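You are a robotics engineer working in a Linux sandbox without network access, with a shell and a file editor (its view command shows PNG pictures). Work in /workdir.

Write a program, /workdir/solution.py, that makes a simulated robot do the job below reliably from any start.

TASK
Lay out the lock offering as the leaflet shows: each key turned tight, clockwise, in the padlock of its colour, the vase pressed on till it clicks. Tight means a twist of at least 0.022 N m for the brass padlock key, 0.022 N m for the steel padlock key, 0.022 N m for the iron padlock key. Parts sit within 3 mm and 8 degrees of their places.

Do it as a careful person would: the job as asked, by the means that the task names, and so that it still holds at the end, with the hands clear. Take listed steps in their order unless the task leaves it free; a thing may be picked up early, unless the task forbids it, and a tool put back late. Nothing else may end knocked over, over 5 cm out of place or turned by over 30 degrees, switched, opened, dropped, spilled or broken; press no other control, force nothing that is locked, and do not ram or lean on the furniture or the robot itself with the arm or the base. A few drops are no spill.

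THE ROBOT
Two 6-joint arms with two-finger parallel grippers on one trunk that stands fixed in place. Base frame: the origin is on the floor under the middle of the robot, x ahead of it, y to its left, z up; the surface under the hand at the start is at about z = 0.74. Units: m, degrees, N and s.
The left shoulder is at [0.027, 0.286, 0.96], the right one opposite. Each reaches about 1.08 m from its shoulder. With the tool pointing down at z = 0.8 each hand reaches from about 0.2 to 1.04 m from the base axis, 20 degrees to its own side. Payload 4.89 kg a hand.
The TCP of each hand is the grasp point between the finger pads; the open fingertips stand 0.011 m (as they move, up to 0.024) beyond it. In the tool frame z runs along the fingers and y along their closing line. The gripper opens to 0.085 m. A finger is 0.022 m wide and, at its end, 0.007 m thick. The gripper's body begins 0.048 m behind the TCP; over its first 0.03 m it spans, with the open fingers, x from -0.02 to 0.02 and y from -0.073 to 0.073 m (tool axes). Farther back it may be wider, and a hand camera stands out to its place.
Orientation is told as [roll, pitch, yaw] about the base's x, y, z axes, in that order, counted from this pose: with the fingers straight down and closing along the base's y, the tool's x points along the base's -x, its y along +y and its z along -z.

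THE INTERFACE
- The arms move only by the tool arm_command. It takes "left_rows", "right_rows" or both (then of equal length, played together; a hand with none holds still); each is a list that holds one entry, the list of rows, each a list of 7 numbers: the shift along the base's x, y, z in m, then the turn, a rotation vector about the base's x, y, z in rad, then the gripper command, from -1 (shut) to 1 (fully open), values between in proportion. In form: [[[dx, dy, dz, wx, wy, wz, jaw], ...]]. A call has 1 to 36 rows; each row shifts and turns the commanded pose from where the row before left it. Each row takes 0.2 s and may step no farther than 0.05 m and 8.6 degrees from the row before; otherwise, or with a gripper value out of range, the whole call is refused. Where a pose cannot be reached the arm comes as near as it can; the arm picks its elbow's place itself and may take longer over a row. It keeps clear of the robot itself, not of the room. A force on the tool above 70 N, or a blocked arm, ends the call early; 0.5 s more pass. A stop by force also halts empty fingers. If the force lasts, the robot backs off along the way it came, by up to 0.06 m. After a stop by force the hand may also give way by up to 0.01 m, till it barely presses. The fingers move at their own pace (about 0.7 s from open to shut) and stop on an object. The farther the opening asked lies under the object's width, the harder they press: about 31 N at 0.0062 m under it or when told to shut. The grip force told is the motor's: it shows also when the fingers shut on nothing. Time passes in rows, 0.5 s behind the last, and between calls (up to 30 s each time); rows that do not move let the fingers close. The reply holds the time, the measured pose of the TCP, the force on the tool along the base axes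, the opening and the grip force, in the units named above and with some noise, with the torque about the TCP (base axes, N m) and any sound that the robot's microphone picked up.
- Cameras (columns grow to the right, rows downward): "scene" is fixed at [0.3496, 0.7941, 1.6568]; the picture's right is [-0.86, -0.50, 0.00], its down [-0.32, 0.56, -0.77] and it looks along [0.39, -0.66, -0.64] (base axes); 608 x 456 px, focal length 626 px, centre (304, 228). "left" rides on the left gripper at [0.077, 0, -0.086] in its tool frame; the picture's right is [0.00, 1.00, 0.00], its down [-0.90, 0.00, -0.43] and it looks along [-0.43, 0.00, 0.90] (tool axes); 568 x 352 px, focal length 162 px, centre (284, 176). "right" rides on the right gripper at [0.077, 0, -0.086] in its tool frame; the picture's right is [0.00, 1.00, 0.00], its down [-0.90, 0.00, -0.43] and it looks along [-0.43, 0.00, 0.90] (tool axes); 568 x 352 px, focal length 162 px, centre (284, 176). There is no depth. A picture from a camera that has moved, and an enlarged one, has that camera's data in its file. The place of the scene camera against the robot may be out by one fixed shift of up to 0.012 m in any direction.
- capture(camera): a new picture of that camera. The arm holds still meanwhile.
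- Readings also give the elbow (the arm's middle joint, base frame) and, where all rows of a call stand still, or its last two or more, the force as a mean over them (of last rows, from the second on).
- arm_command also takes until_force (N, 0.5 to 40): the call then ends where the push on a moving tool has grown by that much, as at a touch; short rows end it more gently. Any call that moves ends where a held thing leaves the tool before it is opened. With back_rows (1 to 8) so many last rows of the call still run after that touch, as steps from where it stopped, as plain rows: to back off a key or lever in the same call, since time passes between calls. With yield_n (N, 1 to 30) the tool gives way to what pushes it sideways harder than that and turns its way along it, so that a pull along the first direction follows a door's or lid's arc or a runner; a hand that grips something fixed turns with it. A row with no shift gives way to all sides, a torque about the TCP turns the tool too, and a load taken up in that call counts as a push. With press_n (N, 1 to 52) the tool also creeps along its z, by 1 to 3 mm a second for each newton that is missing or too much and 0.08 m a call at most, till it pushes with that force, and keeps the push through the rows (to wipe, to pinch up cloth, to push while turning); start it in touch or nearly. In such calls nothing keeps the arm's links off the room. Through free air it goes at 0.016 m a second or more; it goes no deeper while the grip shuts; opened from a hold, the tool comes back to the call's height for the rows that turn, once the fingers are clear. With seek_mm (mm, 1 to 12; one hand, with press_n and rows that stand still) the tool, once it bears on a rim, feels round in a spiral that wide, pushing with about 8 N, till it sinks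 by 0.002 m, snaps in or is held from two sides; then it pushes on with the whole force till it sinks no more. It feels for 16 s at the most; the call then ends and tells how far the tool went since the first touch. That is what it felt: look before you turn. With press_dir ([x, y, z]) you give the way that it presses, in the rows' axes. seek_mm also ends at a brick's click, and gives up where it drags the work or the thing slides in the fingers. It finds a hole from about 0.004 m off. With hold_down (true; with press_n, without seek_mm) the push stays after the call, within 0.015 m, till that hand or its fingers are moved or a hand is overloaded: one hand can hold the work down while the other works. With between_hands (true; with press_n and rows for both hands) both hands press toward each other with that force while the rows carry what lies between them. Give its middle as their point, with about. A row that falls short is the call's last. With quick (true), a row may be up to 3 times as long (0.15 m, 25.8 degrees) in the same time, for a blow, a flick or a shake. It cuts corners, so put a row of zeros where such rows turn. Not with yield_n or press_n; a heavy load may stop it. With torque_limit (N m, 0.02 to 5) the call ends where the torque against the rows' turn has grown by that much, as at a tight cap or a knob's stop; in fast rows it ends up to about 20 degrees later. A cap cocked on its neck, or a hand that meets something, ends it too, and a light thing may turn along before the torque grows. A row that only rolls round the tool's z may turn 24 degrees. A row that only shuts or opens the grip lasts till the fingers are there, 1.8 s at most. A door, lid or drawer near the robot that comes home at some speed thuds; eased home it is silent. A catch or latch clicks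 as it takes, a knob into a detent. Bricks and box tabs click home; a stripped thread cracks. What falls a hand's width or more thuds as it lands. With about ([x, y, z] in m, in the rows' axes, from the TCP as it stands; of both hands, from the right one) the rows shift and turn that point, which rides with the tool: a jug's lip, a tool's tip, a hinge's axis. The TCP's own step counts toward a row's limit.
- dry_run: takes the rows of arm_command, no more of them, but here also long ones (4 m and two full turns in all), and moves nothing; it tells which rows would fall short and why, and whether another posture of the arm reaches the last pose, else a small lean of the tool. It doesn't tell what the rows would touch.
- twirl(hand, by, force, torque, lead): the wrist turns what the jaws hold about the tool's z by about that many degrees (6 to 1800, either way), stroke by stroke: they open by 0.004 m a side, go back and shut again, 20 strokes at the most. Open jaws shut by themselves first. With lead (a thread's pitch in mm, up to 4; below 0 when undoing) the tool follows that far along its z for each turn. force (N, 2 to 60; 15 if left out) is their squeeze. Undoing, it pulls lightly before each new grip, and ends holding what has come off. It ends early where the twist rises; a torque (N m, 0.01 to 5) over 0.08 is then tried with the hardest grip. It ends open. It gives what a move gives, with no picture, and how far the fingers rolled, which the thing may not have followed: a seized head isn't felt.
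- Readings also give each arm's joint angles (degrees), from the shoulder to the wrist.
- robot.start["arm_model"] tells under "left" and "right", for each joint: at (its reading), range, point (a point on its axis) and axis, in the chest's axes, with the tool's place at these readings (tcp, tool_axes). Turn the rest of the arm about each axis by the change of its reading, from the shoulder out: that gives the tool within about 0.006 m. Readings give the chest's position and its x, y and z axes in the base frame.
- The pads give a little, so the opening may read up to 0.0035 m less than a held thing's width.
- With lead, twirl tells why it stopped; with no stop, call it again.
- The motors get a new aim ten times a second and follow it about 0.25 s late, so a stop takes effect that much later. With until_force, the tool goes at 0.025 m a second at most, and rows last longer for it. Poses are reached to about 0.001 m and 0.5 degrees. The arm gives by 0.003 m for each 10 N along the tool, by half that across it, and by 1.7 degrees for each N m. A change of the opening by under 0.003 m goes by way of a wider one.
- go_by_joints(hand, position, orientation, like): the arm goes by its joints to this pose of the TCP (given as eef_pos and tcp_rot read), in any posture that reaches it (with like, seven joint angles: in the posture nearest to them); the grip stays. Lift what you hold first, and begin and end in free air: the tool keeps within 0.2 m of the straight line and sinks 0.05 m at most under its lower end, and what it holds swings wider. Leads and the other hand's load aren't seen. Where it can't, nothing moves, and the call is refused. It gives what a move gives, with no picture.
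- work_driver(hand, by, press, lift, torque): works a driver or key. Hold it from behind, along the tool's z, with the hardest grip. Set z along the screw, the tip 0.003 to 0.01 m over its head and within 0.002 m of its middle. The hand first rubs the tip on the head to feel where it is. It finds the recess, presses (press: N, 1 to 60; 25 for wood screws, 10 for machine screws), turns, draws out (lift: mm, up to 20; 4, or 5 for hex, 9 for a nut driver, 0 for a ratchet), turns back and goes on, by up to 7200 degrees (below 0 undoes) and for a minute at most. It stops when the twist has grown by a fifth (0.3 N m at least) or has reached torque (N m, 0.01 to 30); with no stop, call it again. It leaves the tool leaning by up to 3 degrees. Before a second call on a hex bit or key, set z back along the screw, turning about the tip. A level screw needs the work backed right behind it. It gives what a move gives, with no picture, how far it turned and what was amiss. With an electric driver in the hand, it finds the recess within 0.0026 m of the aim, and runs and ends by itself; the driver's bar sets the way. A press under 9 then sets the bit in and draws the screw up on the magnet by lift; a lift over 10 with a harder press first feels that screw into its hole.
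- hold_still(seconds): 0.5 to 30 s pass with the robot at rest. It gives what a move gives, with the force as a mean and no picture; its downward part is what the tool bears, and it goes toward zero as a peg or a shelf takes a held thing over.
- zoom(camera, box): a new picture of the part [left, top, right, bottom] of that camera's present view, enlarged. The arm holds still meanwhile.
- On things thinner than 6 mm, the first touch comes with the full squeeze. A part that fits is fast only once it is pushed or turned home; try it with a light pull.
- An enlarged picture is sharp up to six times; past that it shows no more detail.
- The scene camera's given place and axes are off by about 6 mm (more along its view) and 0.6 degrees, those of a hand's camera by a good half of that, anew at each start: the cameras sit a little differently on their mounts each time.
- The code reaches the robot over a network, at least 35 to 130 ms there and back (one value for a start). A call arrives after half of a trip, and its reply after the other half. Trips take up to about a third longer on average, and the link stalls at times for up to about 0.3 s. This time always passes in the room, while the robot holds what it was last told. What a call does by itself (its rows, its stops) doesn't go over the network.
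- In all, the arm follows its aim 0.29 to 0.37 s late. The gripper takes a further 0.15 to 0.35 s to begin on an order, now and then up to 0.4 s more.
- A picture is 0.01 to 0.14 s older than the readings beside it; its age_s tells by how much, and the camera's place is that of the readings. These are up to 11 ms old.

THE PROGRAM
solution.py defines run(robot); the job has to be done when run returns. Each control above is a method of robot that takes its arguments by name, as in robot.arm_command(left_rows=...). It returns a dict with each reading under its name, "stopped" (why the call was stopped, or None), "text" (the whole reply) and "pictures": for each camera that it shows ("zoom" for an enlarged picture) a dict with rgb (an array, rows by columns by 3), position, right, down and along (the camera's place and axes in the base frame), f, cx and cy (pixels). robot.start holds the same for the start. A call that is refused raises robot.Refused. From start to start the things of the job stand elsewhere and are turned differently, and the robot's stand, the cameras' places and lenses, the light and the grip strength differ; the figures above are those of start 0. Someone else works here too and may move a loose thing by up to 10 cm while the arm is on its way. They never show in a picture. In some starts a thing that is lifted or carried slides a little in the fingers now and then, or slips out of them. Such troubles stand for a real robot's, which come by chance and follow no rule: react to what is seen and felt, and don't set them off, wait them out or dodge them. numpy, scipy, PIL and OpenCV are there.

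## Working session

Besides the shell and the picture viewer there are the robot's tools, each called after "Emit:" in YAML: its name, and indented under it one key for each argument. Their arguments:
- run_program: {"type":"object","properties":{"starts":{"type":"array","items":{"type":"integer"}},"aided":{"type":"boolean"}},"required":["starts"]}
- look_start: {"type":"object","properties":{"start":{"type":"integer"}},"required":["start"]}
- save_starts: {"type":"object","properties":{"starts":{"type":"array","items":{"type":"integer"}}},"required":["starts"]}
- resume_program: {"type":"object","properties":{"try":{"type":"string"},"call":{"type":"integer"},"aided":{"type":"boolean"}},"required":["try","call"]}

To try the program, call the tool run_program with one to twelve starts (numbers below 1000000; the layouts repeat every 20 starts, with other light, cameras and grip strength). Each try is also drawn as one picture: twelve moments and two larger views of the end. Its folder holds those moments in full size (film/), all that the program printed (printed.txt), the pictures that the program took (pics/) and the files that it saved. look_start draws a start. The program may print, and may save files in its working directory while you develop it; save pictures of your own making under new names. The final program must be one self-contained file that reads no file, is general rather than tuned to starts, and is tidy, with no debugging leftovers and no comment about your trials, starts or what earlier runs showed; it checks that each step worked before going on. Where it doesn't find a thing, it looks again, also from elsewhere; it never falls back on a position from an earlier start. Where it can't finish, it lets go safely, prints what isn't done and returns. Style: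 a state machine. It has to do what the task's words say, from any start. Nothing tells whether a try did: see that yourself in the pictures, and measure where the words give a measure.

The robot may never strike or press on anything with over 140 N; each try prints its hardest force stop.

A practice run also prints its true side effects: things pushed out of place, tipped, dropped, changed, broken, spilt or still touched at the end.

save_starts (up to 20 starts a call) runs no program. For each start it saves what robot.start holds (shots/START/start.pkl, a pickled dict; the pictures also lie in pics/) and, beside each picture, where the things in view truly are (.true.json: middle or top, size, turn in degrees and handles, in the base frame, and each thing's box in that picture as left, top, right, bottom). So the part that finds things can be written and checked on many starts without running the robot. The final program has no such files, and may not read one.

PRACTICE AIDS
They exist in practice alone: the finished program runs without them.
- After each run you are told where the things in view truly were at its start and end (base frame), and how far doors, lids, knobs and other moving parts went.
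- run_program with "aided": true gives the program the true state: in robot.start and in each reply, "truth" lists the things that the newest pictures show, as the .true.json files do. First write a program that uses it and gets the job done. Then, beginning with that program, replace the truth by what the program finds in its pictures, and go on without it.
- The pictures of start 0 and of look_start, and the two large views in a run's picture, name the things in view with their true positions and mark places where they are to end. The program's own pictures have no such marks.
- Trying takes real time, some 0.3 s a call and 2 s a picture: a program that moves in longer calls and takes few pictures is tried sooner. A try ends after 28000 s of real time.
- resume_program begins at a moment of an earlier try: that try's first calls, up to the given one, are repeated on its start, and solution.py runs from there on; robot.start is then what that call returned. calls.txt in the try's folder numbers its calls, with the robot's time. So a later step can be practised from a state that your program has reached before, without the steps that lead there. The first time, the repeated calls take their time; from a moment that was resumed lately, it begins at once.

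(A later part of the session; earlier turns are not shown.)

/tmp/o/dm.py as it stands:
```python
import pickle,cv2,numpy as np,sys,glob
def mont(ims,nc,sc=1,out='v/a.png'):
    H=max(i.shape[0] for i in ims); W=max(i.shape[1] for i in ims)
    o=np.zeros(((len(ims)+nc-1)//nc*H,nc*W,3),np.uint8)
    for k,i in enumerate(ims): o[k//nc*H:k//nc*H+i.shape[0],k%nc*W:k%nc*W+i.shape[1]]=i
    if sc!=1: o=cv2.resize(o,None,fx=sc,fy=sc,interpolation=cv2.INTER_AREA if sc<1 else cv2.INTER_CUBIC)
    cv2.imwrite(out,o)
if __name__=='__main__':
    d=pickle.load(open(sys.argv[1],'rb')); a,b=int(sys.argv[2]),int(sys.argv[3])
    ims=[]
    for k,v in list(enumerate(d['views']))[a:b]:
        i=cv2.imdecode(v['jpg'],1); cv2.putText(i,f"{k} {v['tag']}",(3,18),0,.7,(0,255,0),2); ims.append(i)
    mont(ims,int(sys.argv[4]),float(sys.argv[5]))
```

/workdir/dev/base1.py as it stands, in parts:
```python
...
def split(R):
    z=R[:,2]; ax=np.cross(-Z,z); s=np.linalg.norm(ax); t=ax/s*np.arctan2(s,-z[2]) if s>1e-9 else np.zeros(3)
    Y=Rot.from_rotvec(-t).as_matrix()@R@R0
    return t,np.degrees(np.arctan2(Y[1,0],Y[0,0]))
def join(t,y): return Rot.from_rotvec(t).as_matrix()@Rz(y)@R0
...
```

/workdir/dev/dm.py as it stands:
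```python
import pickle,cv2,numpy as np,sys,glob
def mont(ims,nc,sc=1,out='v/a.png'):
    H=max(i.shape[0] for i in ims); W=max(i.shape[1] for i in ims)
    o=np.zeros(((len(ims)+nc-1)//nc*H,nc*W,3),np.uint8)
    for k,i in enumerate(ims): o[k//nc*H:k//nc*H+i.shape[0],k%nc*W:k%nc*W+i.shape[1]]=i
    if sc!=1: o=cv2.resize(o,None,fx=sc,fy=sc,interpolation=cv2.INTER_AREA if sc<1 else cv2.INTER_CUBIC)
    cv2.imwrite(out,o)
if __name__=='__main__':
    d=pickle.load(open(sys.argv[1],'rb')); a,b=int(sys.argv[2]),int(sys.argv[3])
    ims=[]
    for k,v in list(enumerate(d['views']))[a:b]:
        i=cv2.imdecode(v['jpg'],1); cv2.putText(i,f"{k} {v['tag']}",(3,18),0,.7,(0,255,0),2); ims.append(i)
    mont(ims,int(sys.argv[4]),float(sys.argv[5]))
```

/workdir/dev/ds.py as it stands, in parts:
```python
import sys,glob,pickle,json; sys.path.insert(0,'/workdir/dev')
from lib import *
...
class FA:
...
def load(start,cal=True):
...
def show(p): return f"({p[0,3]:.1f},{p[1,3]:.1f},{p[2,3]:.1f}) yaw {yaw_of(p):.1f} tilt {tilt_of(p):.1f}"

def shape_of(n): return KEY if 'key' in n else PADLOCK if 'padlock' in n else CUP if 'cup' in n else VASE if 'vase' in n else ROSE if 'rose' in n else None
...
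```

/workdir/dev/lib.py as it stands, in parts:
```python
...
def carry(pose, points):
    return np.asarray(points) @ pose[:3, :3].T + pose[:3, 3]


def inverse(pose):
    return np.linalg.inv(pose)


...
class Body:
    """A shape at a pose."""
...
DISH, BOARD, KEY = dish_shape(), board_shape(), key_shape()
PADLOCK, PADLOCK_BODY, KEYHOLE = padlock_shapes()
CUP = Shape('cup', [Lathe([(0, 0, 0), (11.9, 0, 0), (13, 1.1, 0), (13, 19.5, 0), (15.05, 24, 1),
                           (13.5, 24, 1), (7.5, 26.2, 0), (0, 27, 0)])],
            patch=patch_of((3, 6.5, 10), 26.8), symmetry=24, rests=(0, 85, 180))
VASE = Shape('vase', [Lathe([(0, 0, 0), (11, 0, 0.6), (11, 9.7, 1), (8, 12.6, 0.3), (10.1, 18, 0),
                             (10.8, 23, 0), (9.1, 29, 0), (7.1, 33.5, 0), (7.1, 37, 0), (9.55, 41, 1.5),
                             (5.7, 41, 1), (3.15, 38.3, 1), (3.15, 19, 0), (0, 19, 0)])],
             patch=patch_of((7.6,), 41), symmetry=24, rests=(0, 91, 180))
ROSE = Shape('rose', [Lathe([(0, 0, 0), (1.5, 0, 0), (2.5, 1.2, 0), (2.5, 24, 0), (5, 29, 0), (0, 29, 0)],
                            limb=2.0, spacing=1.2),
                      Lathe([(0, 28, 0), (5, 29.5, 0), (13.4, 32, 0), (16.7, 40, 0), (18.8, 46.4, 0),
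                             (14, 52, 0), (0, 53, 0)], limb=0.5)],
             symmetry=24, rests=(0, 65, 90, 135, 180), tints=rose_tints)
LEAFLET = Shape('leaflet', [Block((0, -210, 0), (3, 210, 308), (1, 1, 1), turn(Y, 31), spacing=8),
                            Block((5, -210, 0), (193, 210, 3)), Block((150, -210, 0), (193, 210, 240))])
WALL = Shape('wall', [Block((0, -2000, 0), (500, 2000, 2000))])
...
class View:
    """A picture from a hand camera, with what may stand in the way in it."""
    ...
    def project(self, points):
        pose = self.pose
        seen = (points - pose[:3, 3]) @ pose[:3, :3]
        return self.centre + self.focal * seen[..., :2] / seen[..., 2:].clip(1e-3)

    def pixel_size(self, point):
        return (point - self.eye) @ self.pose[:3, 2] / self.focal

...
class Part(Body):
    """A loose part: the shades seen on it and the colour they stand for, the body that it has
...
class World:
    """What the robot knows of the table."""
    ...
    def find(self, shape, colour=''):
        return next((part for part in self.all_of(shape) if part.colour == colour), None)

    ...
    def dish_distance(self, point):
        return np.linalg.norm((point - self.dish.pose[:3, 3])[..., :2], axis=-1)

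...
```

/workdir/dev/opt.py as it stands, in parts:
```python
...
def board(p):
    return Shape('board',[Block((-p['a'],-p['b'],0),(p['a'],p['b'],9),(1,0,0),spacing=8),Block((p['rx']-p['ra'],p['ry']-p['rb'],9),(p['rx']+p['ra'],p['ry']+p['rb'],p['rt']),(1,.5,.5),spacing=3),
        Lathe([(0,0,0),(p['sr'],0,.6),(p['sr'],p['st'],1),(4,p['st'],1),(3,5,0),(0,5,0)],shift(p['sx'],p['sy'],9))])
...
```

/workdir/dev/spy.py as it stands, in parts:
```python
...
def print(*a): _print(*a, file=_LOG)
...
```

```bash
cd /workdir; cat > dev/rec.py <<'E'
# recorded runs: views and worlds
import sys,glob,pickle; sys.path.insert(0,'/workdir/dev')
from ds import *
cv2.setNumThreads(1)
SH={s.name:s for s in (BOARD,DISH,LEAFLET,WALL,KEY,PADLOCK,CUP,VASE,ROSE)}
_R={}
def rec(d):
    if d not in _R: _R[d]=pickle.load(open(f'/workdir/runs/{d}/rec.pkl','rb'))
    return _R[d]
def view(R,n):
    v=R['views'][n]; a=FA(v['side']); a.mount_error=v['mount']; a.width=v['width']
    w=View(dict(rgb=cv2.imdecode(v['jpg'],1)[...,::-1],f=v['f'],cx=v['cx'],cy=v['cy']),v['nominal'],a); w.call=n; return w
def world_of(e):
    w=World()
    for n,p,c,b in e['world']:
        if n in ('board','dish','leaflet','wall'): setattr(w,n,Body(SH[n],p))
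        else: w.parts.append(Part(SH[n],p,colour=c)); w.parts[-1].seated=b
    for p in w.parts:
        if p.seated: p.base=w.find(PADLOCK,p.colour) if p.shape is KEY else w.find(VASE) if p.shape is ROSE else w.dish
    return w
def centre(b): return carry(b.pose,{'padlock':(10,0,9),'key':(0,0,23.1)}.get(b.shape.name,b.shape.middle))
def unknown(e,w,slack=6):
    """true parts that the world does not have"""
    return {n:t for n,t in e['truth'].items() if shape_of(n) and not any(p.shape is shape_of(n) and np.linalg.norm(centre(p)-1e3*np.array(t['centre']))<slack for p in w.parts)}
E
cat > dev/r1.py <<'E'
from rec import *
import os
for d in sorted(os.path.basename(x) for x in glob.glob('/workdir/runs/'+sys.argv[1])):
    R=rec(d); S={}
    for i,e in enumerate(R['events']):
        if e['kind']!='recognise' or e['views'][0]<85: continue
        w=world_of(e); hit=None
        for n,t in unknown(e,w).items():
            c=1e3*np.array(t['centre']); key=(n,tuple(np.round(c/4)))
            if shape_of(n).name not in e['shapes']: continue
            S.setdefault(key,[t,w,[]])
            if np.abs(c-e['point'])[:2].max()<38:
                ok=e['body'] and e['body'][0]==shape_of(n).name and np.linalg.norm(centre(Body(SH[e['body'][0]],e['body'][1]))-c)
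                S[key][2].append(f"{i}{'+' if ok and ok<4 else '~' if ok and ok<30 else '-'}")
        if e['body']:
            b=Body(SH[e['body'][0]],e['body'][1]); dist=min(np.linalg.norm(centre(b)-1e3*np.array(t['centre'])) for n,t in e['truth'].items() if shape_of(n) is b.shape)
            if dist>4: print(d,'FALSE',i,b.shape.name,show(b.pose),f'{dist:.0f}')
    for (n,_),(t,w,l) in S.items():
        c=1e3*np.array(t['centre']); print(d,n,carry(inverse(w.board.pose),c).round()-(0,0,0),f"R{w.dish_distance(c):.0f} tilt {t['tilt']}",' '.join(l[:9]))
E
OMP_NUM_THREADS=1 python3 dev/r1.py '023*'
```

```text
023_start15 iron padlock [-114.  138.   17.] R179 tilt 0 20+
023_start15 steel padlock [-61. 156.  18.] R167 tilt 0 
023_start15 steel padlock [ 26. 145.  18.] R147 tilt 0 29+
023_start15 steel padlock key [ 3. 31. 36.] R31 tilt 90 47- 50- 55- 158- 199- 232- 269- 304-
023_start15 brass padlock key [ 113. -193.   23.] R224 tilt 102 205- 241- 265- 266- 324-
023_start15 iron padlock key [  31. -115.   14.] R119 tilt 94 221- 222- 225- 227- 262- 263- 279-
023_start15 kumkum cup [ -58. -113.   24.] R127 tilt 85 264+
023_start15 rice cup [  60. -130.   24.] R143 tilt 85 299+
023_start15 iron padlock key [  27. -116.   14.] R119 tilt 94 299- 300- 308-
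023_start17 steel padlock key [ 28. -85.  49.] R89 tilt 36 41- 46- 149- 176- 177- 181- 183-
023_start17 brass padlock key [  86. -110.   14.] R139 tilt 94 145+
023_start17 iron padlock key [  50. -118.   14.] R127 tilt 94 176- 177- 181- 183- 210- 212- 214- 216- 218-
023_start17 rice cup [ -91. -113.   23.] R145 tilt 0 241+
023_start17 steel padlock key [ 17. -89.  42.] R90 tilt 55 242- 250- 286- 330- 332-
023_start17 brass bud vase [ -88. -341.   11.] R352 tilt 94 283+
023_start17 pink rose [ -26. -264.   18.] R264 tilt 54 329+
023_start18 FALSE 29 padlock (653.7,63.4,770.9) yaw 81.4 tilt 13.2 20
023_start18 steel padlock [-175.   84.    9.] R194 tilt 0 
023_start18 iron padlock [-31. -10.  42.] R32 tilt 13 29~
023_start18 steel padlock key [14. -8. 37.] R17 tilt 76 65- 70- 199- 227- 268-
023_start18 brass padlock key [  58. -177.   21.] R187 tilt 113 181- 182- 185- 197- 220- 235- 255- 273- 336-
023_start18 iron padlock key [  32. -103.   14.] R108 tilt 94 216- 217- 222- 225- 257+
023_start18 rice cup [ -74. -102.   24.] R126 tilt 0 256+
023_start18 kumkum cup [-96.  71.  23.] R119 tilt 180 303+
023_start18 brass bud vase [ 146. -174.   16.] R222 tilt 107 337- 354+
023_start18 steel padlock key [17. -9. 34.] R15 tilt 88 349- 356- 391-
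023_start18 brass bud vase [-244. -102.   11.] R267 tilt 94 380+
023_start18 steel padlock key [  8. -11.  34.] R14 tilt 88 
023_start2 FALSE 441 padlock (746.3,-149.6,770.3) yaw -48.6 tilt 85.1 41
023_start2 FALSE 485 cup (692.5,-53.7,761.6) yaw 33.1 tilt 83.2 142
023_start2 brass padlock [-62. 197.  19.] R206 tilt 0 18+
023_start2 iron padlock [-154.   62.    9.] R166 tilt 0 25+
023_start2 steel padlock [  5. 144.  18.] R144 tilt 180 32+
023_start2 brass padlock key [  62. -182.   20.] R192 tilt 114 57- 71- 89- 121- 153- 179- 203- 227-
023_start2 iron padlock key [  23. -141.   13.] R143 tilt 94 180+
023_start2 iron padlock key [-159.  175.    4.] R237 tilt 94 223- 224- 231+
023_start2 brass padlock key [  56. -184.   13.] R192 tilt 94 275+ 283+
023_start2 steel padlock key [  96. -327.   10.] R340 tilt 80 
023_start2 iron padlock [  90. -160.   34.] R183 tilt 0 289- 321- 381-
023_start2 brass padlock key [ 152. -220.    5.] R269 tilt 94 423+
023_start2 iron padlock key [  92. -140.   55.] R169 tilt 0 
023_start2 iron padlock [  93. -151.   35.] R178 tilt 0 433- 442- 443- 450- 456-
023_start2 brass padlock key [ 159. -222.    4.] R273 tilt 94 470+
023_start2 iron padlock key [-22. -40.  56.] R46 tilt 0 
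023_start2 kumkum cup [ -97. -123.   23.] R157 tilt 0 482+
023_start2 turmeric cup [147.  25.  14.] R149 tilt 85 491+
023_start2 turmeric cup [-148.  126.   14.] R195 tilt 85 510+
023_start2 brass bud vase [-24.  -9.  39.] R26 tilt 88 513- 515- 521-
023_start5 FALSE 257 cup (785.4,-3.2,761.6) yaw 140.6 tilt 84.5 41
023_start5 FALSE 279 cup (832.3,-91.9,762.6) yaw 79.5 tilt 87.1 85
023_start5 FALSE 398 cup (837.3,-88.1,761.3) yaw 82.3 tilt 78.8 91
023_start5 FALSE 435 cup (794.9,-4.3,764.2) yaw 146.6 tilt 90.9 46
023_start5 steel padlock [  7. 220.  18.] R220 tilt 0 20+
023_start5 brass padlock [-209.  124.    9.] R243 tilt 0 22+
023_start5 steel padlock key [  53. -218.   13.] R224 tilt 94 43+
023_start5 brass padlock key [  61. -199.   20.] R209 tilt 113 49- 57- 81- 113- 129- 164- 177- 183- 195~
023_start5 iron padlock key [  34. -115.   13.] R119 tilt 94 160- 161- 165+
023_start5 brass padlock key [  62. -200.   20.] R209 tilt 113 210~ 237- 266- 271- 305- 328- 337- 369- 392-
023_start5 rice cup [ -78. -236.   43.] R249 tilt 0 240- 249- 273- 339- 351- 371- 430- 474-
023_start5 pink rose [ -26. -116.   21.] R118 tilt 68 514+
023_start9 iron padlock [-72. 181.  17.] R195 tilt 0 
023_start9 steel padlock [ 16. 201.  17.] R202 tilt 0 23+
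023_start9 steel padlock key [  6. -43.  37.] R43 tilt 81 54- 173- 206- 209- 234- 237- 241- 309-
023_start9 brass padlock key [ 120. -186.   20.] R222 tilt 80 217- 262- 304- 326-
023_start9 iron padlock key [ 14. -44.  37.] R46 tilt 94 234- 237- 241- 245- 309-
023_start9 brass bud vase [-168. -131.   10.] R212 tilt 94 298+
```

```bash
cd /workdir; cat > dev/r2.py <<'E'
# pick the best centred events for each fallen part -> cases.pkl, and a montage
from rec import *
import os
cases=[]
for d in sorted(os.path.basename(x) for p in sys.argv[1].split(',') for x in glob.glob('/workdir/runs/'+p)):
    R=rec(d); S={}
    for i,e in enumerate(R['events']):
        if e['kind']!='recognise' or e['views'][0]<85 or len(e['views'])<2: continue
        w=world_of(e)
        for n,t in unknown(e,w).items():
            c=1e3*np.array(t['centre']); key=(n,tuple(np.round(c/12)))
            off=np.abs(c-e['point'])[:2].max()
            if shape_of(n).name in e['shapes'] and off<34: S.setdefault(key,[]).append((off,i))
    for (n,_),l in S.items():
        seen=[]
        for off,i in sorted(l):
            p=R['events'][i]['point']
            if all(np.linalg.norm((p-q)[:2])>15 for q in seen) and len(seen)<2: seen.append(p); cases.append((d,i,n,len(seen)))
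pickle.dump(cases,open('cases.pkl','wb')); print(len(cases))
ims=[]
for d,i,n,k in cases:
    if k>1 or sys.argv[2] not in n: continue
    R=rec(d); e=R['events'][i]; t=e['truth'][n]; c=1e3*np.array(t['centre'])
    for vn in e['views'][:2]:
        v=view(R,vn); s=v.pixel_size(c); half=42/s; p=v.project(c)
        M=np.array([[100/half,0,100-p[0]*100/half],[0,100/half,100-p[1]*100/half]])
        im=cv2.warpAffine(v.rgb[...,::-1],M,(200,200),flags=cv2.INTER_CUBIC).clip(0,255).astype(np.uint8)
        cv2.putText(im,f"{d[9:]}:{i} t{t['tilt']}",(2,12),0,.45,(0,255,255),1); ims.append(im)
while len(ims)%8: ims.append(ims[0]*0)
cv2.imwrite('/workdir/v/m.png',np.vstack([np.hstack(ims[i:i+8]) for i in range(0,len(ims),8)]))
E
cd dev; OMP_NUM_THREADS=1 python3 r2.py '023*' key
```

```text
70
```

View /workdir/v/m.png

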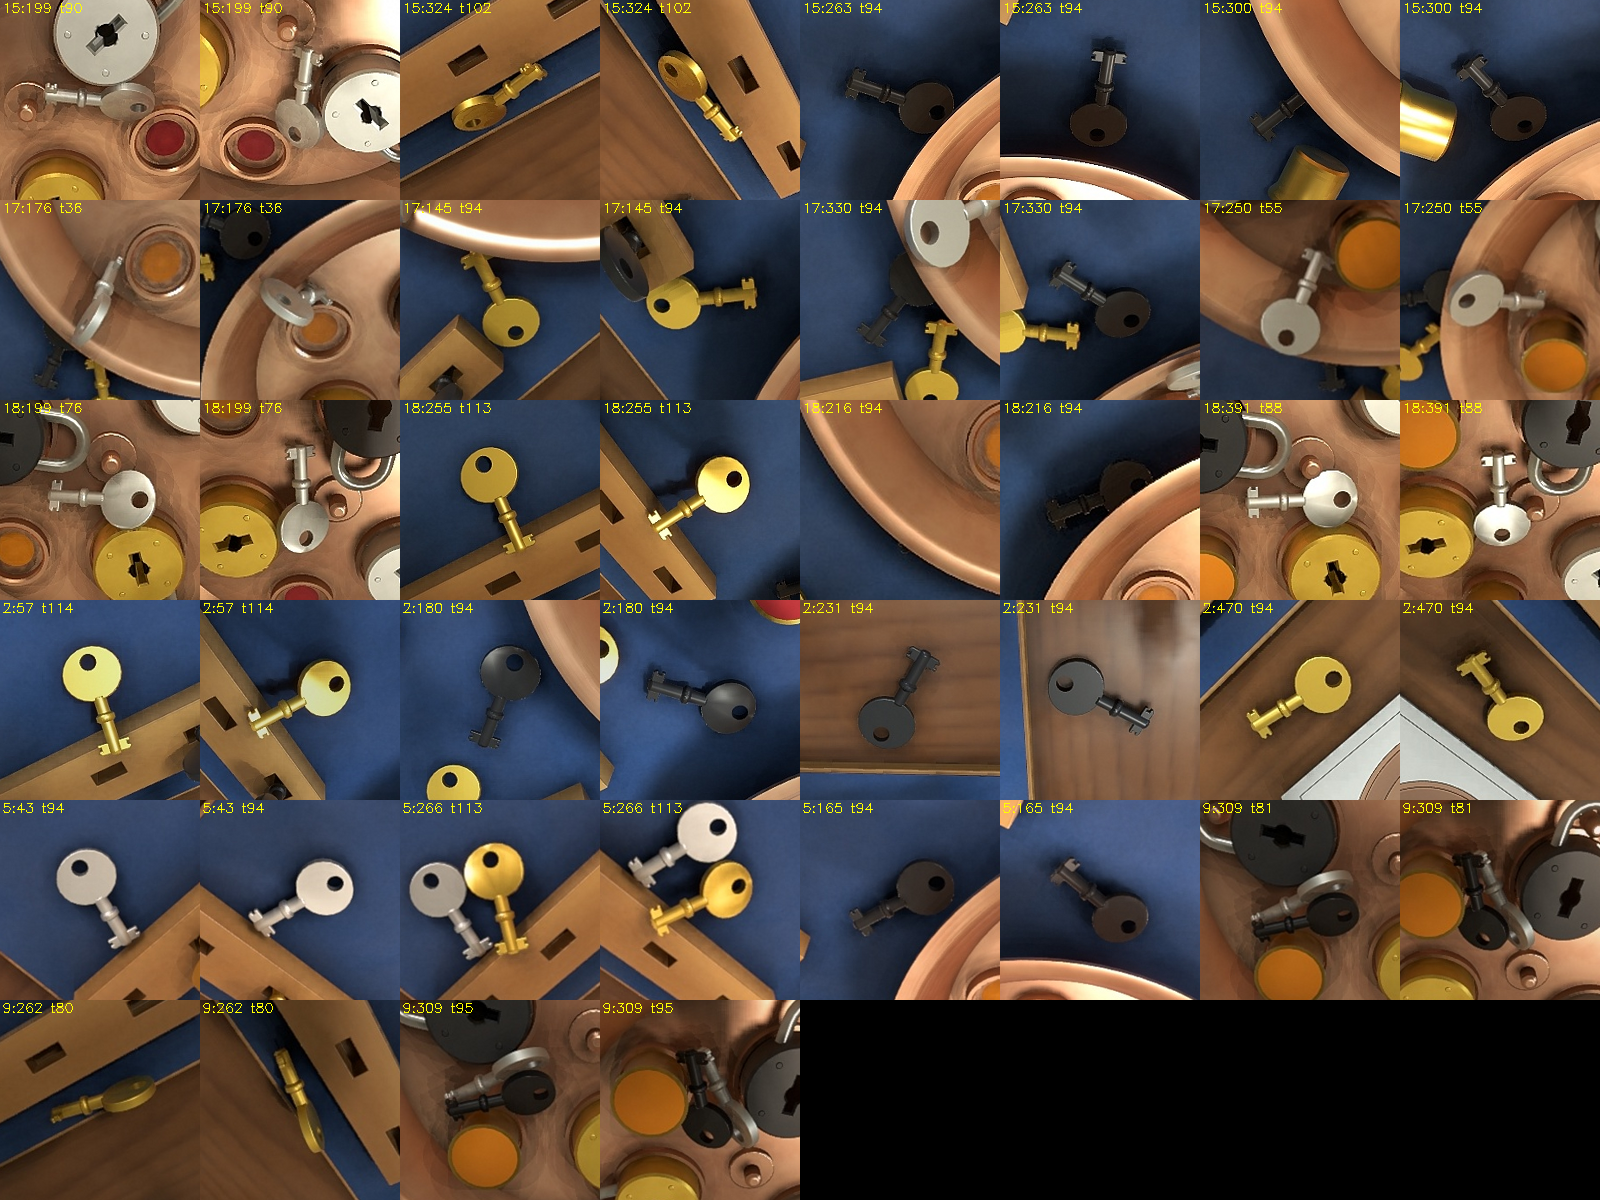

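```bash
cd /workdir; awk '/== prepare #1(0|1|2|3)[0-9][0-9] .*iron key/,/== survey #1367/' runs/023_start2/log.txt | grep -v "recognise\|^    [a-z]* (" | cut -c1-190 | head -90
```

```text
== prepare #1041 t=2057 iron key
   plan left cost 7.6 hold 34.0,1.5,0.0,24.6 lean 4 swing 0 to (448.4,215.0,743.9) yaw 30.0 tilt 90.0 cpu 2.2
== pick #1041 t=2057 iron key
   track key True 0.59 d [-0.3  0.2  0.1] 0.1 err [-1.   0.5 -0.5] [iro
   TRUTH kumkum cup [0.606, -0.146, 0.763] y-18.0 t0 -> [0.539, -0.095, 0.763] y-24.0 t0
   #1045 stop=stopped in row 8 (left hand): the force on the tool changed by as much as w heard=None F=[-0.1, -0.4, 1.2] M=[0.0, 0.02, 0.02] z=0.8115 w=0.032
iron key, pick: something is in the way
== recover #1045 t=2071 iron key
== verify #1046 t=2073 iron key
   judge 0.55
    (673.7,-133.1,755.2) yaw -140.7 tilt 95.3  err [-1.   0.6  0. ] [iron padlock key yaw 40.0 tilt 94] w 85.1
== prepare #1050 t=2079 iron key
   plan right cost 7.9 hold 34.0,1.5,9.5,24.6 lean 2 swing 0 to (448.4,215.0,743.9) yaw 30.0 tilt 90.0 cpu 2.0
== pick #1050 t=2079 iron key
   track key True 0.56 d [-0.2  0.1 -0. ] -0.0 err [-1.2  0.7 -0. ] [iro
    (673.3,-132.9,826.2) yaw -140.8 tilt 95.3  err [-0.4  0.8  0.1] [iron padlock key yaw 40.0 tilt 94] w 25.0
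== bring #1063 t=2107 iron key
   load 0.58 d [ 0.7 -0.5  1.4] rot [ 0.1 -1.9 -0.8] err [ 0.5 -0.8 -0.3] [iron padlock key yaw -150.0 tilt 88]
    (446.7,214.0,814.9) yaw 30.5 tilt 88.0  err [ 0.5 -0.8 -0.3] [iron padlock key yaw -150.0 tilt 88] w 25.0
== put #1065 t=2113 iron key
   load 0.57 d [ 0.  -0.4 -0.1] rot [-0.5  0.   0.1] err [-0.1 -0.1  0.2] [iron padlock key yaw -151.0 tilt 90]
   #1070 stop=stopped in row 5 (right hand): the force on the tool changed by as much as  heard=None F=[0.3, 0.4, 0.4] M=[0.01, 0.01, -0.02] z=0.7649 w=0.025
== verify #1072 t=2126 iron key
   judge 0.38
    (448.8,214.9,748.5) yaw 29.4 tilt 98.2  err [-0.4 -0.7  1.2] [iron padlock key yaw -151.0 tilt 94] w 85.1
== prepare #1076 t=2132 iron key
   plan left cost 6.2 hold 34.0,1.5,0.0,24.6 lean 2 swing 0 to (448.4,215.0,743.9) yaw 30.0 tilt 90.0 cpu 2.3
== pick #1076 t=2132 iron key
   track key True 0.54 d [ 0.2  0.9 -0.1] -2.1 err [-0.9 -0.3  1.1] [iro
   #1086 stop=stopped in row 12 (left hand): the force on the tool changed by as much as  heard=None F=[-0.3, -0.4, -0.7] M=[0.0, 0.02, 0.03] z=0.7641 w=0.0323
    (450.3,216.3,819.6) yaw 27.3 tilt 98.1  err [0.3 0.2 1.3] [iron padlock key yaw -152.0 tilt 94] w 24.7
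== bring #1090 t=2162 iron key
   load 0.59 d [0.3 0.1 2.4] rot [0.1 3.7 1.1] err [-0.2 -0.8  0.9] [iron padlock key yaw -151.0 tilt 86]
    (448.7,214.3,811.5) yaw 29.2 tilt 86.3  err [-0.2 -0.8  0.9] [iron padlock key yaw -151.0 tilt 86] w 24.7
== put #1092 t=2164 iron key
   load 0.60 d [-0.2  0.1  0.4] rot [ 0.   0.1 -0.1] err [-0.9 -0.5  0.8] [iron padlock key yaw -150.0 tilt 89]
   #1096 stop=stopped in row 6 (left hand): the force on the tool changed by as much as w heard=None F=[0.1, -0.6, 0.8] M=[-0.01, -0.02, 0.02] z=0.7648 w=0.0247
== verify #1098 t=2175 iron key
   judge 0.44
    (449.2,214.7,749.1) yaw 29.3 tilt 99.0  err [-0.6 -0.2  1.5] [iron padlock key yaw -150.0 tilt 94] w 85.3
== prepare #1102 t=2184 iron key
   plan left cost 6.2 hold 34.0,1.5,0.0,24.6 lean 1 swing 0 to (448.4,215.0,743.9) yaw 30.0 tilt 90.0 cpu 2.4
== pick #1102 t=2184 iron key
   track key True 0.54 d [ 0.4  0.4 -0.2] -1.0 err [-0.5 -0.   1.3] [iro
   TRUTH iron padlock key [0.461, 0.195, 0.744] y-150.0 t94 -> [0.484, 0.204, 0.744] y62.0 t94
iron key, pick: it slipped out of the fingers
== recover #1118 t=2213 iron key
== verify #1119 t=2214 iron key
iron key: not where it was
    (449.8,215.0,820.1) yaw 28.3 tilt 98.8  err [-23.3  -9.   72.5] [iron padlock key yaw 62.0 tilt 94] w 85.1
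== survey #1129 t=2237 iron key
   track dish True 0.73 d [ 0.6  0.1 -0.1] 0.3 err [ 0.  -0.3  0.8] [cop
   dish (640.0,25.7,749.3) yaw -1.2 tilt 0.1  err [ 0.  -0.3  0.8] [copper lock dish yaw -91.0 tilt 0] [array([ 1.1, -1. , -9. ]), array([-1. ,  1.1, -0.6])]
== search #1142 t=2260 iron key
   track board True 0.85 d [ 0.3  0.1 -0.1] 0.2 err [-0.5 -0.5  0.3] [blu
== prepare #1266 t=2489 iron key
   plan right cost 12.0 hold 34.0,1.5,9.5,24.6 lean 43 swing 0 to (615.6,-14.9,772.4) yaw -121.3 tilt 0.3 cpu 0.1
== pick #1266 t=2489 iron key
   track key True 0.65 d [ 1.6  0.5 -0. ] -1.1 err [ 1.3 -0.6 -0.1] [iro
   #1275 stop=stopped in row 12 (right hand): the force on the tool changed by as much as heard=None F=[0.7, 0.0, 1.3] M=[-0.01, 0.01, -0.02] z=0.7651 w=0.0321
    (464.6,214.3,817.0) yaw 60.9 tilt 95.1  err [ 0.8 -0.7 -0.1] [iron padlock key yaw 62.0 tilt 94] w 24.7
== bring #1278 t=2511 iron key
   load 0.67 d [ 1.  0. -0.] rot [ 0.1  2.4 -0.2] err [ 0.4 -0.2 -0.1] [iron padlock key yaw -120.0 tilt 1]
   track padlock True 0.87 d [-0.6  0.2  0.1] 0.4 err [-0.1 -0.3 -0.2] [iro
    (616.2,-13.6,842.8) yaw -121.5 tilt 2.3  err [ 0.4 -0.2 -0.1] [iron padlock key yaw -120.0 tilt 1] w 24.7
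== put #1281 t=2517 iron key
   load 0.60 d [ 4.1 -0.1 -9.9] rot [-0.4 18.3 -0.3] err [ 2.8 -2.3  1.2] [iron padlock key yaw -120.0 tilt 4]
   track padlock True 0.83 d [-0.5  0.1  0.2] 0.1 err [-0.6 -0.2 -0. ] [iro
   TRUTH lock offering leaflet [0.903, -0.027, 0.873] y-92.0 t0 -> [0.91, -0.028, 0.873] y-91.0 t0
   #1288 stop=stopped in row 7 (right hand): the force on the tool changed by as much as  heard=None F=[0.0, -0.4, 1.6] M=[0.01, 0.05, 0.01] z=0.8148 w=0.0247
   load 0.52 d [-7.2 -0.3 13.4] rot [ -0.4 -25.4  -1.2] err [-1.6  0.4  1. ] [iron padlock key yaw -121.0 tilt 25]
   track padlock False 0.00 d [0. 0. 0.] 0.0 err [-0.6 -0.2 -0. ] [iro
   #1299 stop=stopped in row 15 (right hand): the force on the tool changed by as much as heard=None F=[0.6, -0.5, 0.3] M=[0.0, 0.05, -0.01] z=0.8157 w=0.0247
== verify #1301 t=2548 iron key
   track dish True 0.74 d [-0.2 -0.1  0. ] 0.0 err [-0.1 -0.4  0.8] [cop
   track padlock True 0.62 d [ 0.6 -0.2  0.3] -0.4 err [-0.1 -0.4  0.3] [iro
   judge 0.38
    (614.6,-12.3,774.3) yaw -115.8 tilt 7.0  err [0.9 0.1 1.2] [iron padlock key yaw -121.0 tilt 0] w 85.4
== prepare #1305 t=2557 iron key
   plan left cost 0.5 hold 34.0,12,0.0,24.6 lean 10 swing 0 to (615.0,-14.9,773.1) yaw -121.2 tilt 0.2 cpu 0.1
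== pick #1305 t=2557 iron key
   track key True 0.46 d [-2.9  2.4  0. ] -2.8 err [-2.2  2.5  1.2] [iro
    (612.0,-8.9,838.4) yaw -118.6 tilt 7.1  err [-2.9  2.5  1.3] [iron padlock key yaw -121.0 tilt 1] w 24.8
== bring #1322 t=2587 iron key
   TRUTH iron padlock [0.611, -0.023, 0.84] y-121.0 t1 -> [0.613, -0.029, 0.846] y-124.0 t7
   load 0.47 d [-8.8  0.5  2.3] rot [ -2.  -11.1   2.1] err [1.3 0.1 1. ] [iron padlock key yaw -124.0 tilt 7]
   track padlock False 0.25 d [0. 0. 0.] 0.0 err [ -3.1   5.6 -69.7] [
iron key, bring: the padlock is not where it was
== recover #1325 t=2588 iron key
== bring #1325 t=2588 iron key
```

```bash
cd /workdir; awk '/== prepare #(19|20|22)[0-9][0-9] .*brass key/,/== (survey|prepare.*cup)/' runs/023_start2/log.txt | grep -v "recognise\|^    [a-z]* (" | cut -c1-190 | head -70; grep -h -B6 "slipped" runs/023*/log.txt | grep -E "left the tool" | cut -c1-60
```

```text
== prepare #1961 t=3910 brass key
   plan left cost 12.1 hold 34.0,1.5,-9.5,24.6 lean 42 swing 0 to (726.7,-171.7,752.0) yaw 88.6 tilt 0.1 cpu 0.2
== pick #1961 t=3910 brass key
   track key True 0.67 d [-0.3  0.  -0.1] 0.1 err [-1.1  0.2 -0.2] [bra
   #1970 stop=stopped in row 12 (left hand): the force on the tool changed by as much as  heard=None F=[-0.5, 0.2, 0.7] M=[-0.01, -0.01, 0.01] z=0.7741 w=0.0316
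    (713.1,-163.6,825.4) yaw -99.2 tilt 94.4  err [-0.5  0.5  0.7] [brass padlock key yaw -100.0 tilt 93] w 24.8
== bring #1975 t=3934 brass key
   load 0.66 d [ 0.4 -0.3  0.9] rot [ 0.4  1.9 -0.4] err [0.1 0.3 1.3] [brass padlock key yaw 90.0 tilt 2]
   track board True 0.82 d [ 0.2 -1.4 -0. ] 0.1 err [-0.5 -2.   0.1] [blu
    (726.0,-170.7,821.3) yaw 89.3 tilt 2.3  err [0.1 0.3 1.3] [brass padlock key yaw 90.0 tilt 2] w 24.8
== put #1978 t=3939 brass key
   load 0.65 d [ 0.   0.2 -0.1] rot [ 0.2  0.4 -0.4] err [-0.7 -0.   1.2] [brass padlock key yaw 89.0 tilt 1]
   track board True 0.70 d [ 0.1  0.2 -0. ] 0.0 err [-0.3 -1.9  0.1] [blu
   #1983 stop=stopped in row 8 (left hand): the force on the tool changed by as much as w heard=None F=[0.1, 0.7, 0.7] M=[0.04, -0.01, -0.01] z=0.8058 w=0.0248
   load 0.57 d [ 0.2  0.1 -1.7] rot [-0.3 -0.9 -0.1] err [-1.  -0.3  2.6] [brass padlock key yaw 88.0 tilt 1]
   track board True 0.70 d [0.1 0.  0. ] -0.0 err [-0.2 -1.8  0.1] [blu
   #1991 stop=stopped in row 7 (left hand): the force on the tool changed by as much as w heard=None F=[0.7, 0.8, 0.2] M=[0.03, -0.05, 0.0] z=0.8051 w=0.0248
   load 0.59 d [ 0.9 -0.2 -1. ] rot [0.  0.  0.5] err [-1.6 -0.3  3.8] [brass padlock key yaw 89.0 tilt 1]
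   track board True 0.75 d [ 0.1 -0.1  0. ] -0.0 err [-0.1 -1.9  0.1] [blu
   #2001 stop=stopped in row 5 (left hand): the force on the tool changed by as much as w heard=None F=[0.2, 0.7, 0.2] M=[-0.02, 0.0, -0.02] z=0.8055 w=0.0248
   #2002 stop=stopped in row 4 (left hand): the held thing left the tool; the commanded p heard=None F=[0.4, 0.5, 0.5] M=[0.02, 0.01, -0.01] z=0.7968 w=0.0
brass key, put: it slipped out of the fingers
== recover #2002 t=3978 brass key
   TRUTH iron padlock [0.726, -0.137, 0.774] y-89.0 t0 -> [0.729, -0.128, 0.774] y-90.0 t0
   TRUTH iron padlock key [0.726, -0.127, 0.794] y-91.0 t0 -> [0.729, -0.118, 0.794] y-93.0 t0
== verify #2004 t=3982 brass key
brass key: not where it was
    (726.5,-169.8,758.8) yaw 89.2 tilt 0.0  err [ -2.6 -51.8 -12.1] [iron padlock key yaw -93.0 tilt 0] w 85.4
== survey #2015 t=4008 brass key
== prepare #2244 t=4475 brass key
   plan right cost 8.0 hold 34.0,1.5,-9.5,24.6 lean 10 swing 0 to (448.4,215.0,743.9) yaw 30.0 tilt 90.0 cpu 1.8
== pick #2244 t=4475 brass key
   track key True 0.59 d [0.2 0.  0.1] 0.3 err [-0.  -0.3  0.1] [bra
   #2254 stop=stopped in row 11 (right hand): the force on the tool changed by as much as heard=None F=[-0.8, -0.4, 0.6] M=[-0.02, 0.01, -0.01] z=0.768 w=0.0311
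brass key, pick: the fingers closed to 0.2 mm
== recover #2257 t=4500 brass key
== verify #2259 t=4504 brass key
   judge 0.51
    (787.0,-222.5,747.0) yaw 165.2 tilt 96.3  err [-0.7 -0.2  0.4] [brass padlock key yaw 167.0 tilt 94] w 85.4
== prepare #2263 t=4512 brass key
   plan right cost 6.4 hold 34.0,1.5,0.0,24.6 lean 2 swing 0 to (448.4,215.0,743.9) yaw 30.0 tilt 90.0 cpu 1.7
== pick #2263 t=4512 brass key
   track key True 0.60 d [ 0.2 -0.1 -0. ] 0.4 err [-0.7 -0.2  0.4] [bra
   #2269 stop=stopped in row 11 (right hand): the force on the tool changed by as much as heard=None F=[-0.4, 0.3, 0.6] M=[0.01, -0.01, -0.02] z=0.7665 w=0.0318
brass key, pick: the fingers closed to 0.0 mm
== recover #2271 t=4531 brass key
== verify #2273 t=4535 brass key
   judge 0.42
    (786.7,-223.1,745.1) yaw 165.4 tilt 93.9  err [ 0.   0.4 -0.5] [brass padlock key yaw 166.0 tilt 94] w 85.0
== prepare #2277 t=4541 brass key
   plan right cost 14.2 hold 34.0,1.5,-9.5,24.6 lean 26 swing 0 to (687.1,24.1,772.7) yaw -0.6 tilt 1.8 cpu 0.1
== pick #2277 t=4541 brass key
   track key True 0.66 d [-0.2  0.3  0.2] -0.5 err [ 0.1  0.6 -0.4] [bra
   #2286 stop=stopped in row 10 (right hand): the force on the tool changed by as much as heard=None F=[0.5, -0.1, -0.6] M=[-0.02, 0.0, -0.01] z=0.7706 w=0.0313
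brass key, pick: the fingers met something
== recover #2286 t=4559 brass key
== verify #2287 t=4561 brass key
   judge 0.48
    (786.6,-223.0,745.0) yaw 166.0 tilt 93.8  err [ 0.   0.4 -0.5] [brass padlock key yaw 166.0 tilt 94] w 85.5
== prepare #2291 t=4568 kumkum cup
   #117 stop=stopped in row 7 (left hand): the held thing le
   #1806 stop=stopped in row 10 (left hand): the held thing 
   #102 stop=stopped in row 7 (left hand): the held thing le
   #2002 stop=stopped in row 4 (left hand): the held thing l
   #171 stop=stopped in row 10 (right hand): the held thing 
```

```bash
cd /workdir; cat dev/t6.py dev/t1.py; grep -n "iron padlock" runs/023_start18/log.txt | sed -n 1,24p | cut -c1-170; cp -r src /workdir/dev/src_v1
```

```text
from ds import *
import time
from multiprocessing import Pool
cv2.setNumThreads(1)
def job(s):
    V,T,arms,D=load(s); w=mkworld(V,T,D); out=[]; ims=[]; rng=np.random.default_rng(s)
    for n,t in T.items():
        sh=shape_of(n)
        if sh in (None,KEY) or (s==4 and sh is ROSE): continue
        c=1e3*np.array(t['centre']); vs=[v for v in V if v.tag==n]
        t0=time.time(); p=c+np.r_[rng.normal(0,6,2),0]
        res={k.name:recognise(w,vs,p,[k]) for k in (PADLOCK,CUP,VASE,ROSE)}
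        b,sc=max(res.values(),key=lambda r:r[1])
        second=sorted((r[1],k) for k,r in res.items())[-2]
        err=np.linalg.norm((b.middle-c)[:2]); ok=b.shape is sh and err<2 and abs(tilt_of(b.pose)-t['tilt'])<3
        part=Part(b.shape,b.pose)
        for v in vs: part.note_colour(v,w.bodies())
        line=f"{s} {n} -> {b.shape.name} {sc:.2f} (2nd {second[1]} {second[0]:.2f}) err {err:.1f} tilt {tilt_of(b.pose):.0f}/{t['tilt']} gap {w.gap_under(b):.1f} kh {support(Body(KEYHOLE,b.pose),vs,(),.5):.2f} t {time.time()-t0:.1f} {len(vs)}"
        out.append((ok,sc,second[0],line,n,part.shades,tilt_of(b.pose),s))
        if not ok or sc-second[0]<.15 or sc<.55: ims+=[draw(v,[b],.7,crop=340,txt=f"{s} {n[:8]} {b.shape.name} {sc:.2f}") for v in vs]
    return out,ims
R=Pool(2).map(job,STARTS if len(sys.argv)<2 else list(map(int,sys.argv[1:])))
O=[o for r in R for o in r[0]]; ims=[i for r in R for i in r[1]]
pickle.dump(O,open('/tmp/O.pkl','wb'))
for o in O:
    if not o[0] or o[1]-o[2]<.15 or o[1]<.55: print('OK ' if o[0] else 'BAD',o[3])
print(len(O),sum(o[0] for o in O),np.percentile([o[1] for o in O if o[0]],[0,10,50,90]).round(2),np.percentile([o[2] for o in O if o[0]],[10,50,90,100]).round(2))
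if ims: mont(ims[:40],8,1)
from ds import *
import time
for s in STARTS:
    V,T,arms,D=load(s,False); t0=time.time()
    w=mkworld(V,T); wide=[v for v in V if v.tag=='wide']; t1=time.time()
    o=f"{s} board {show(w.board.pose)[:-9]} {support(w.board,wide[:2]):.2f} leaf {show(inverse(w.board.pose)@w.leaflet.pose)[:-9]} {support(w.leaflet,wide):.2f} dish {T['copper lock dish']['centre'][:2]}"
    for v in (V[0],V[2],V[5],V[9]):
        d,sc=find_dish(v,w.board.pose[:3,3]+[20,-30,9],130); o+=f' | {d.pose[0,3]:.0f},{d.pose[1,3]:.0f} {yaw_of(d.pose):.0f} {sc:.2f}'
    print(o,f'{t1-t0:.1f} {time.time()-t1:.1f}')
19:    key (778.4,-83.0,751.1) yaw 89.8 tilt 2.4  err [ 0.7  1.3 -0.8] [iron padlock key yaw -90.0 tilt 0] [[54.0, 47.0, 35.0], [58.0, 54.0, 46.0]]
25:    padlock (565.4,216.9,749.0) yaw -8.6 tilt 0.0  err [-0.7  0.4 -0. ] [iron padlock yaw -10.0 tilt 0] [[38.0, 35.0, 30.0], [50.0, 47.0, 40.0]]
77:== prepare #157 t=287 iron padlock
79:== pick #157 t=287 iron padlock
81:    (565.7,217.4,819.7) yaw -10.2 tilt 0.1  err [-0.4 -0.4 -0.3] [iron padlock yaw -10.0 tilt 0] w 40.2
82:   TRUTH iron padlock [0.576, 0.216, 0.829] y-10.0 t0 -> [0.654, 0.055, 0.782] y-98.0 t13
83:   CHAOS drop iron padlock at row 13 of 14 (661.2,25.7,867.5) yaw -97.1 tilt 179.5
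84:iron padlock, bring: it slipped out of the fingers
85:== recover #168 t=310 iron padlock
86:== verify #169 t=312 iron padlock
90:    (653.7,63.4,770.9) yaw 81.4 tilt 13.2  err [ 2.5 19.6 -4.2] [iron padlock yaw -98.0 tilt 13] w 85.2
91:== prepare #173 t=318 iron padlock
93:== pick #173 t=318 iron padlock
95:    (653.3,64.4,841.6) yaw 75.8 tilt 12.9  err [ 5.2 20.2 -4.4] [iron padlock yaw -104.0 tilt 13] w 40.0
96:== bring #189 t=347 iron padlock
97:   load 0.69 d [-1.7 -0.1  0.4] rot [-0.4  0.2  0.5] err [ -9.6 -16.9  -0.9] [iron padlock yaw 59.0 tilt 0]
99:    (662.5,24.7,836.1) yaw -120.4 tilt 0.2  err [ -9.6 -16.9  -0.9] [iron padlock yaw 59.0 tilt 0] w 40.0
100:== put #192 t=353 iron padlock
101:   load 0.70 d [0.1 0.  0.3] rot [ 0.3  0.  -0.2] err [-10.  -17.8  -1.1] [iron padlock yaw 60.0 tilt 0]
104:== verify #198 t=365 iron padlock
107:iron padlock: 0.3 mm off, -0.6 mm up, tilted 0.7, turned -3.9
108:    (661.4,24.1,765.9) yaw -123.7 tilt 0.5  err [-11.1 -17.3  -1.1] [iron padlock yaw 59.0 tilt 0] w 85.1
109:== straighten #202 t=372 iron padlock
112:== verify #220 t=402 iron padlock
```

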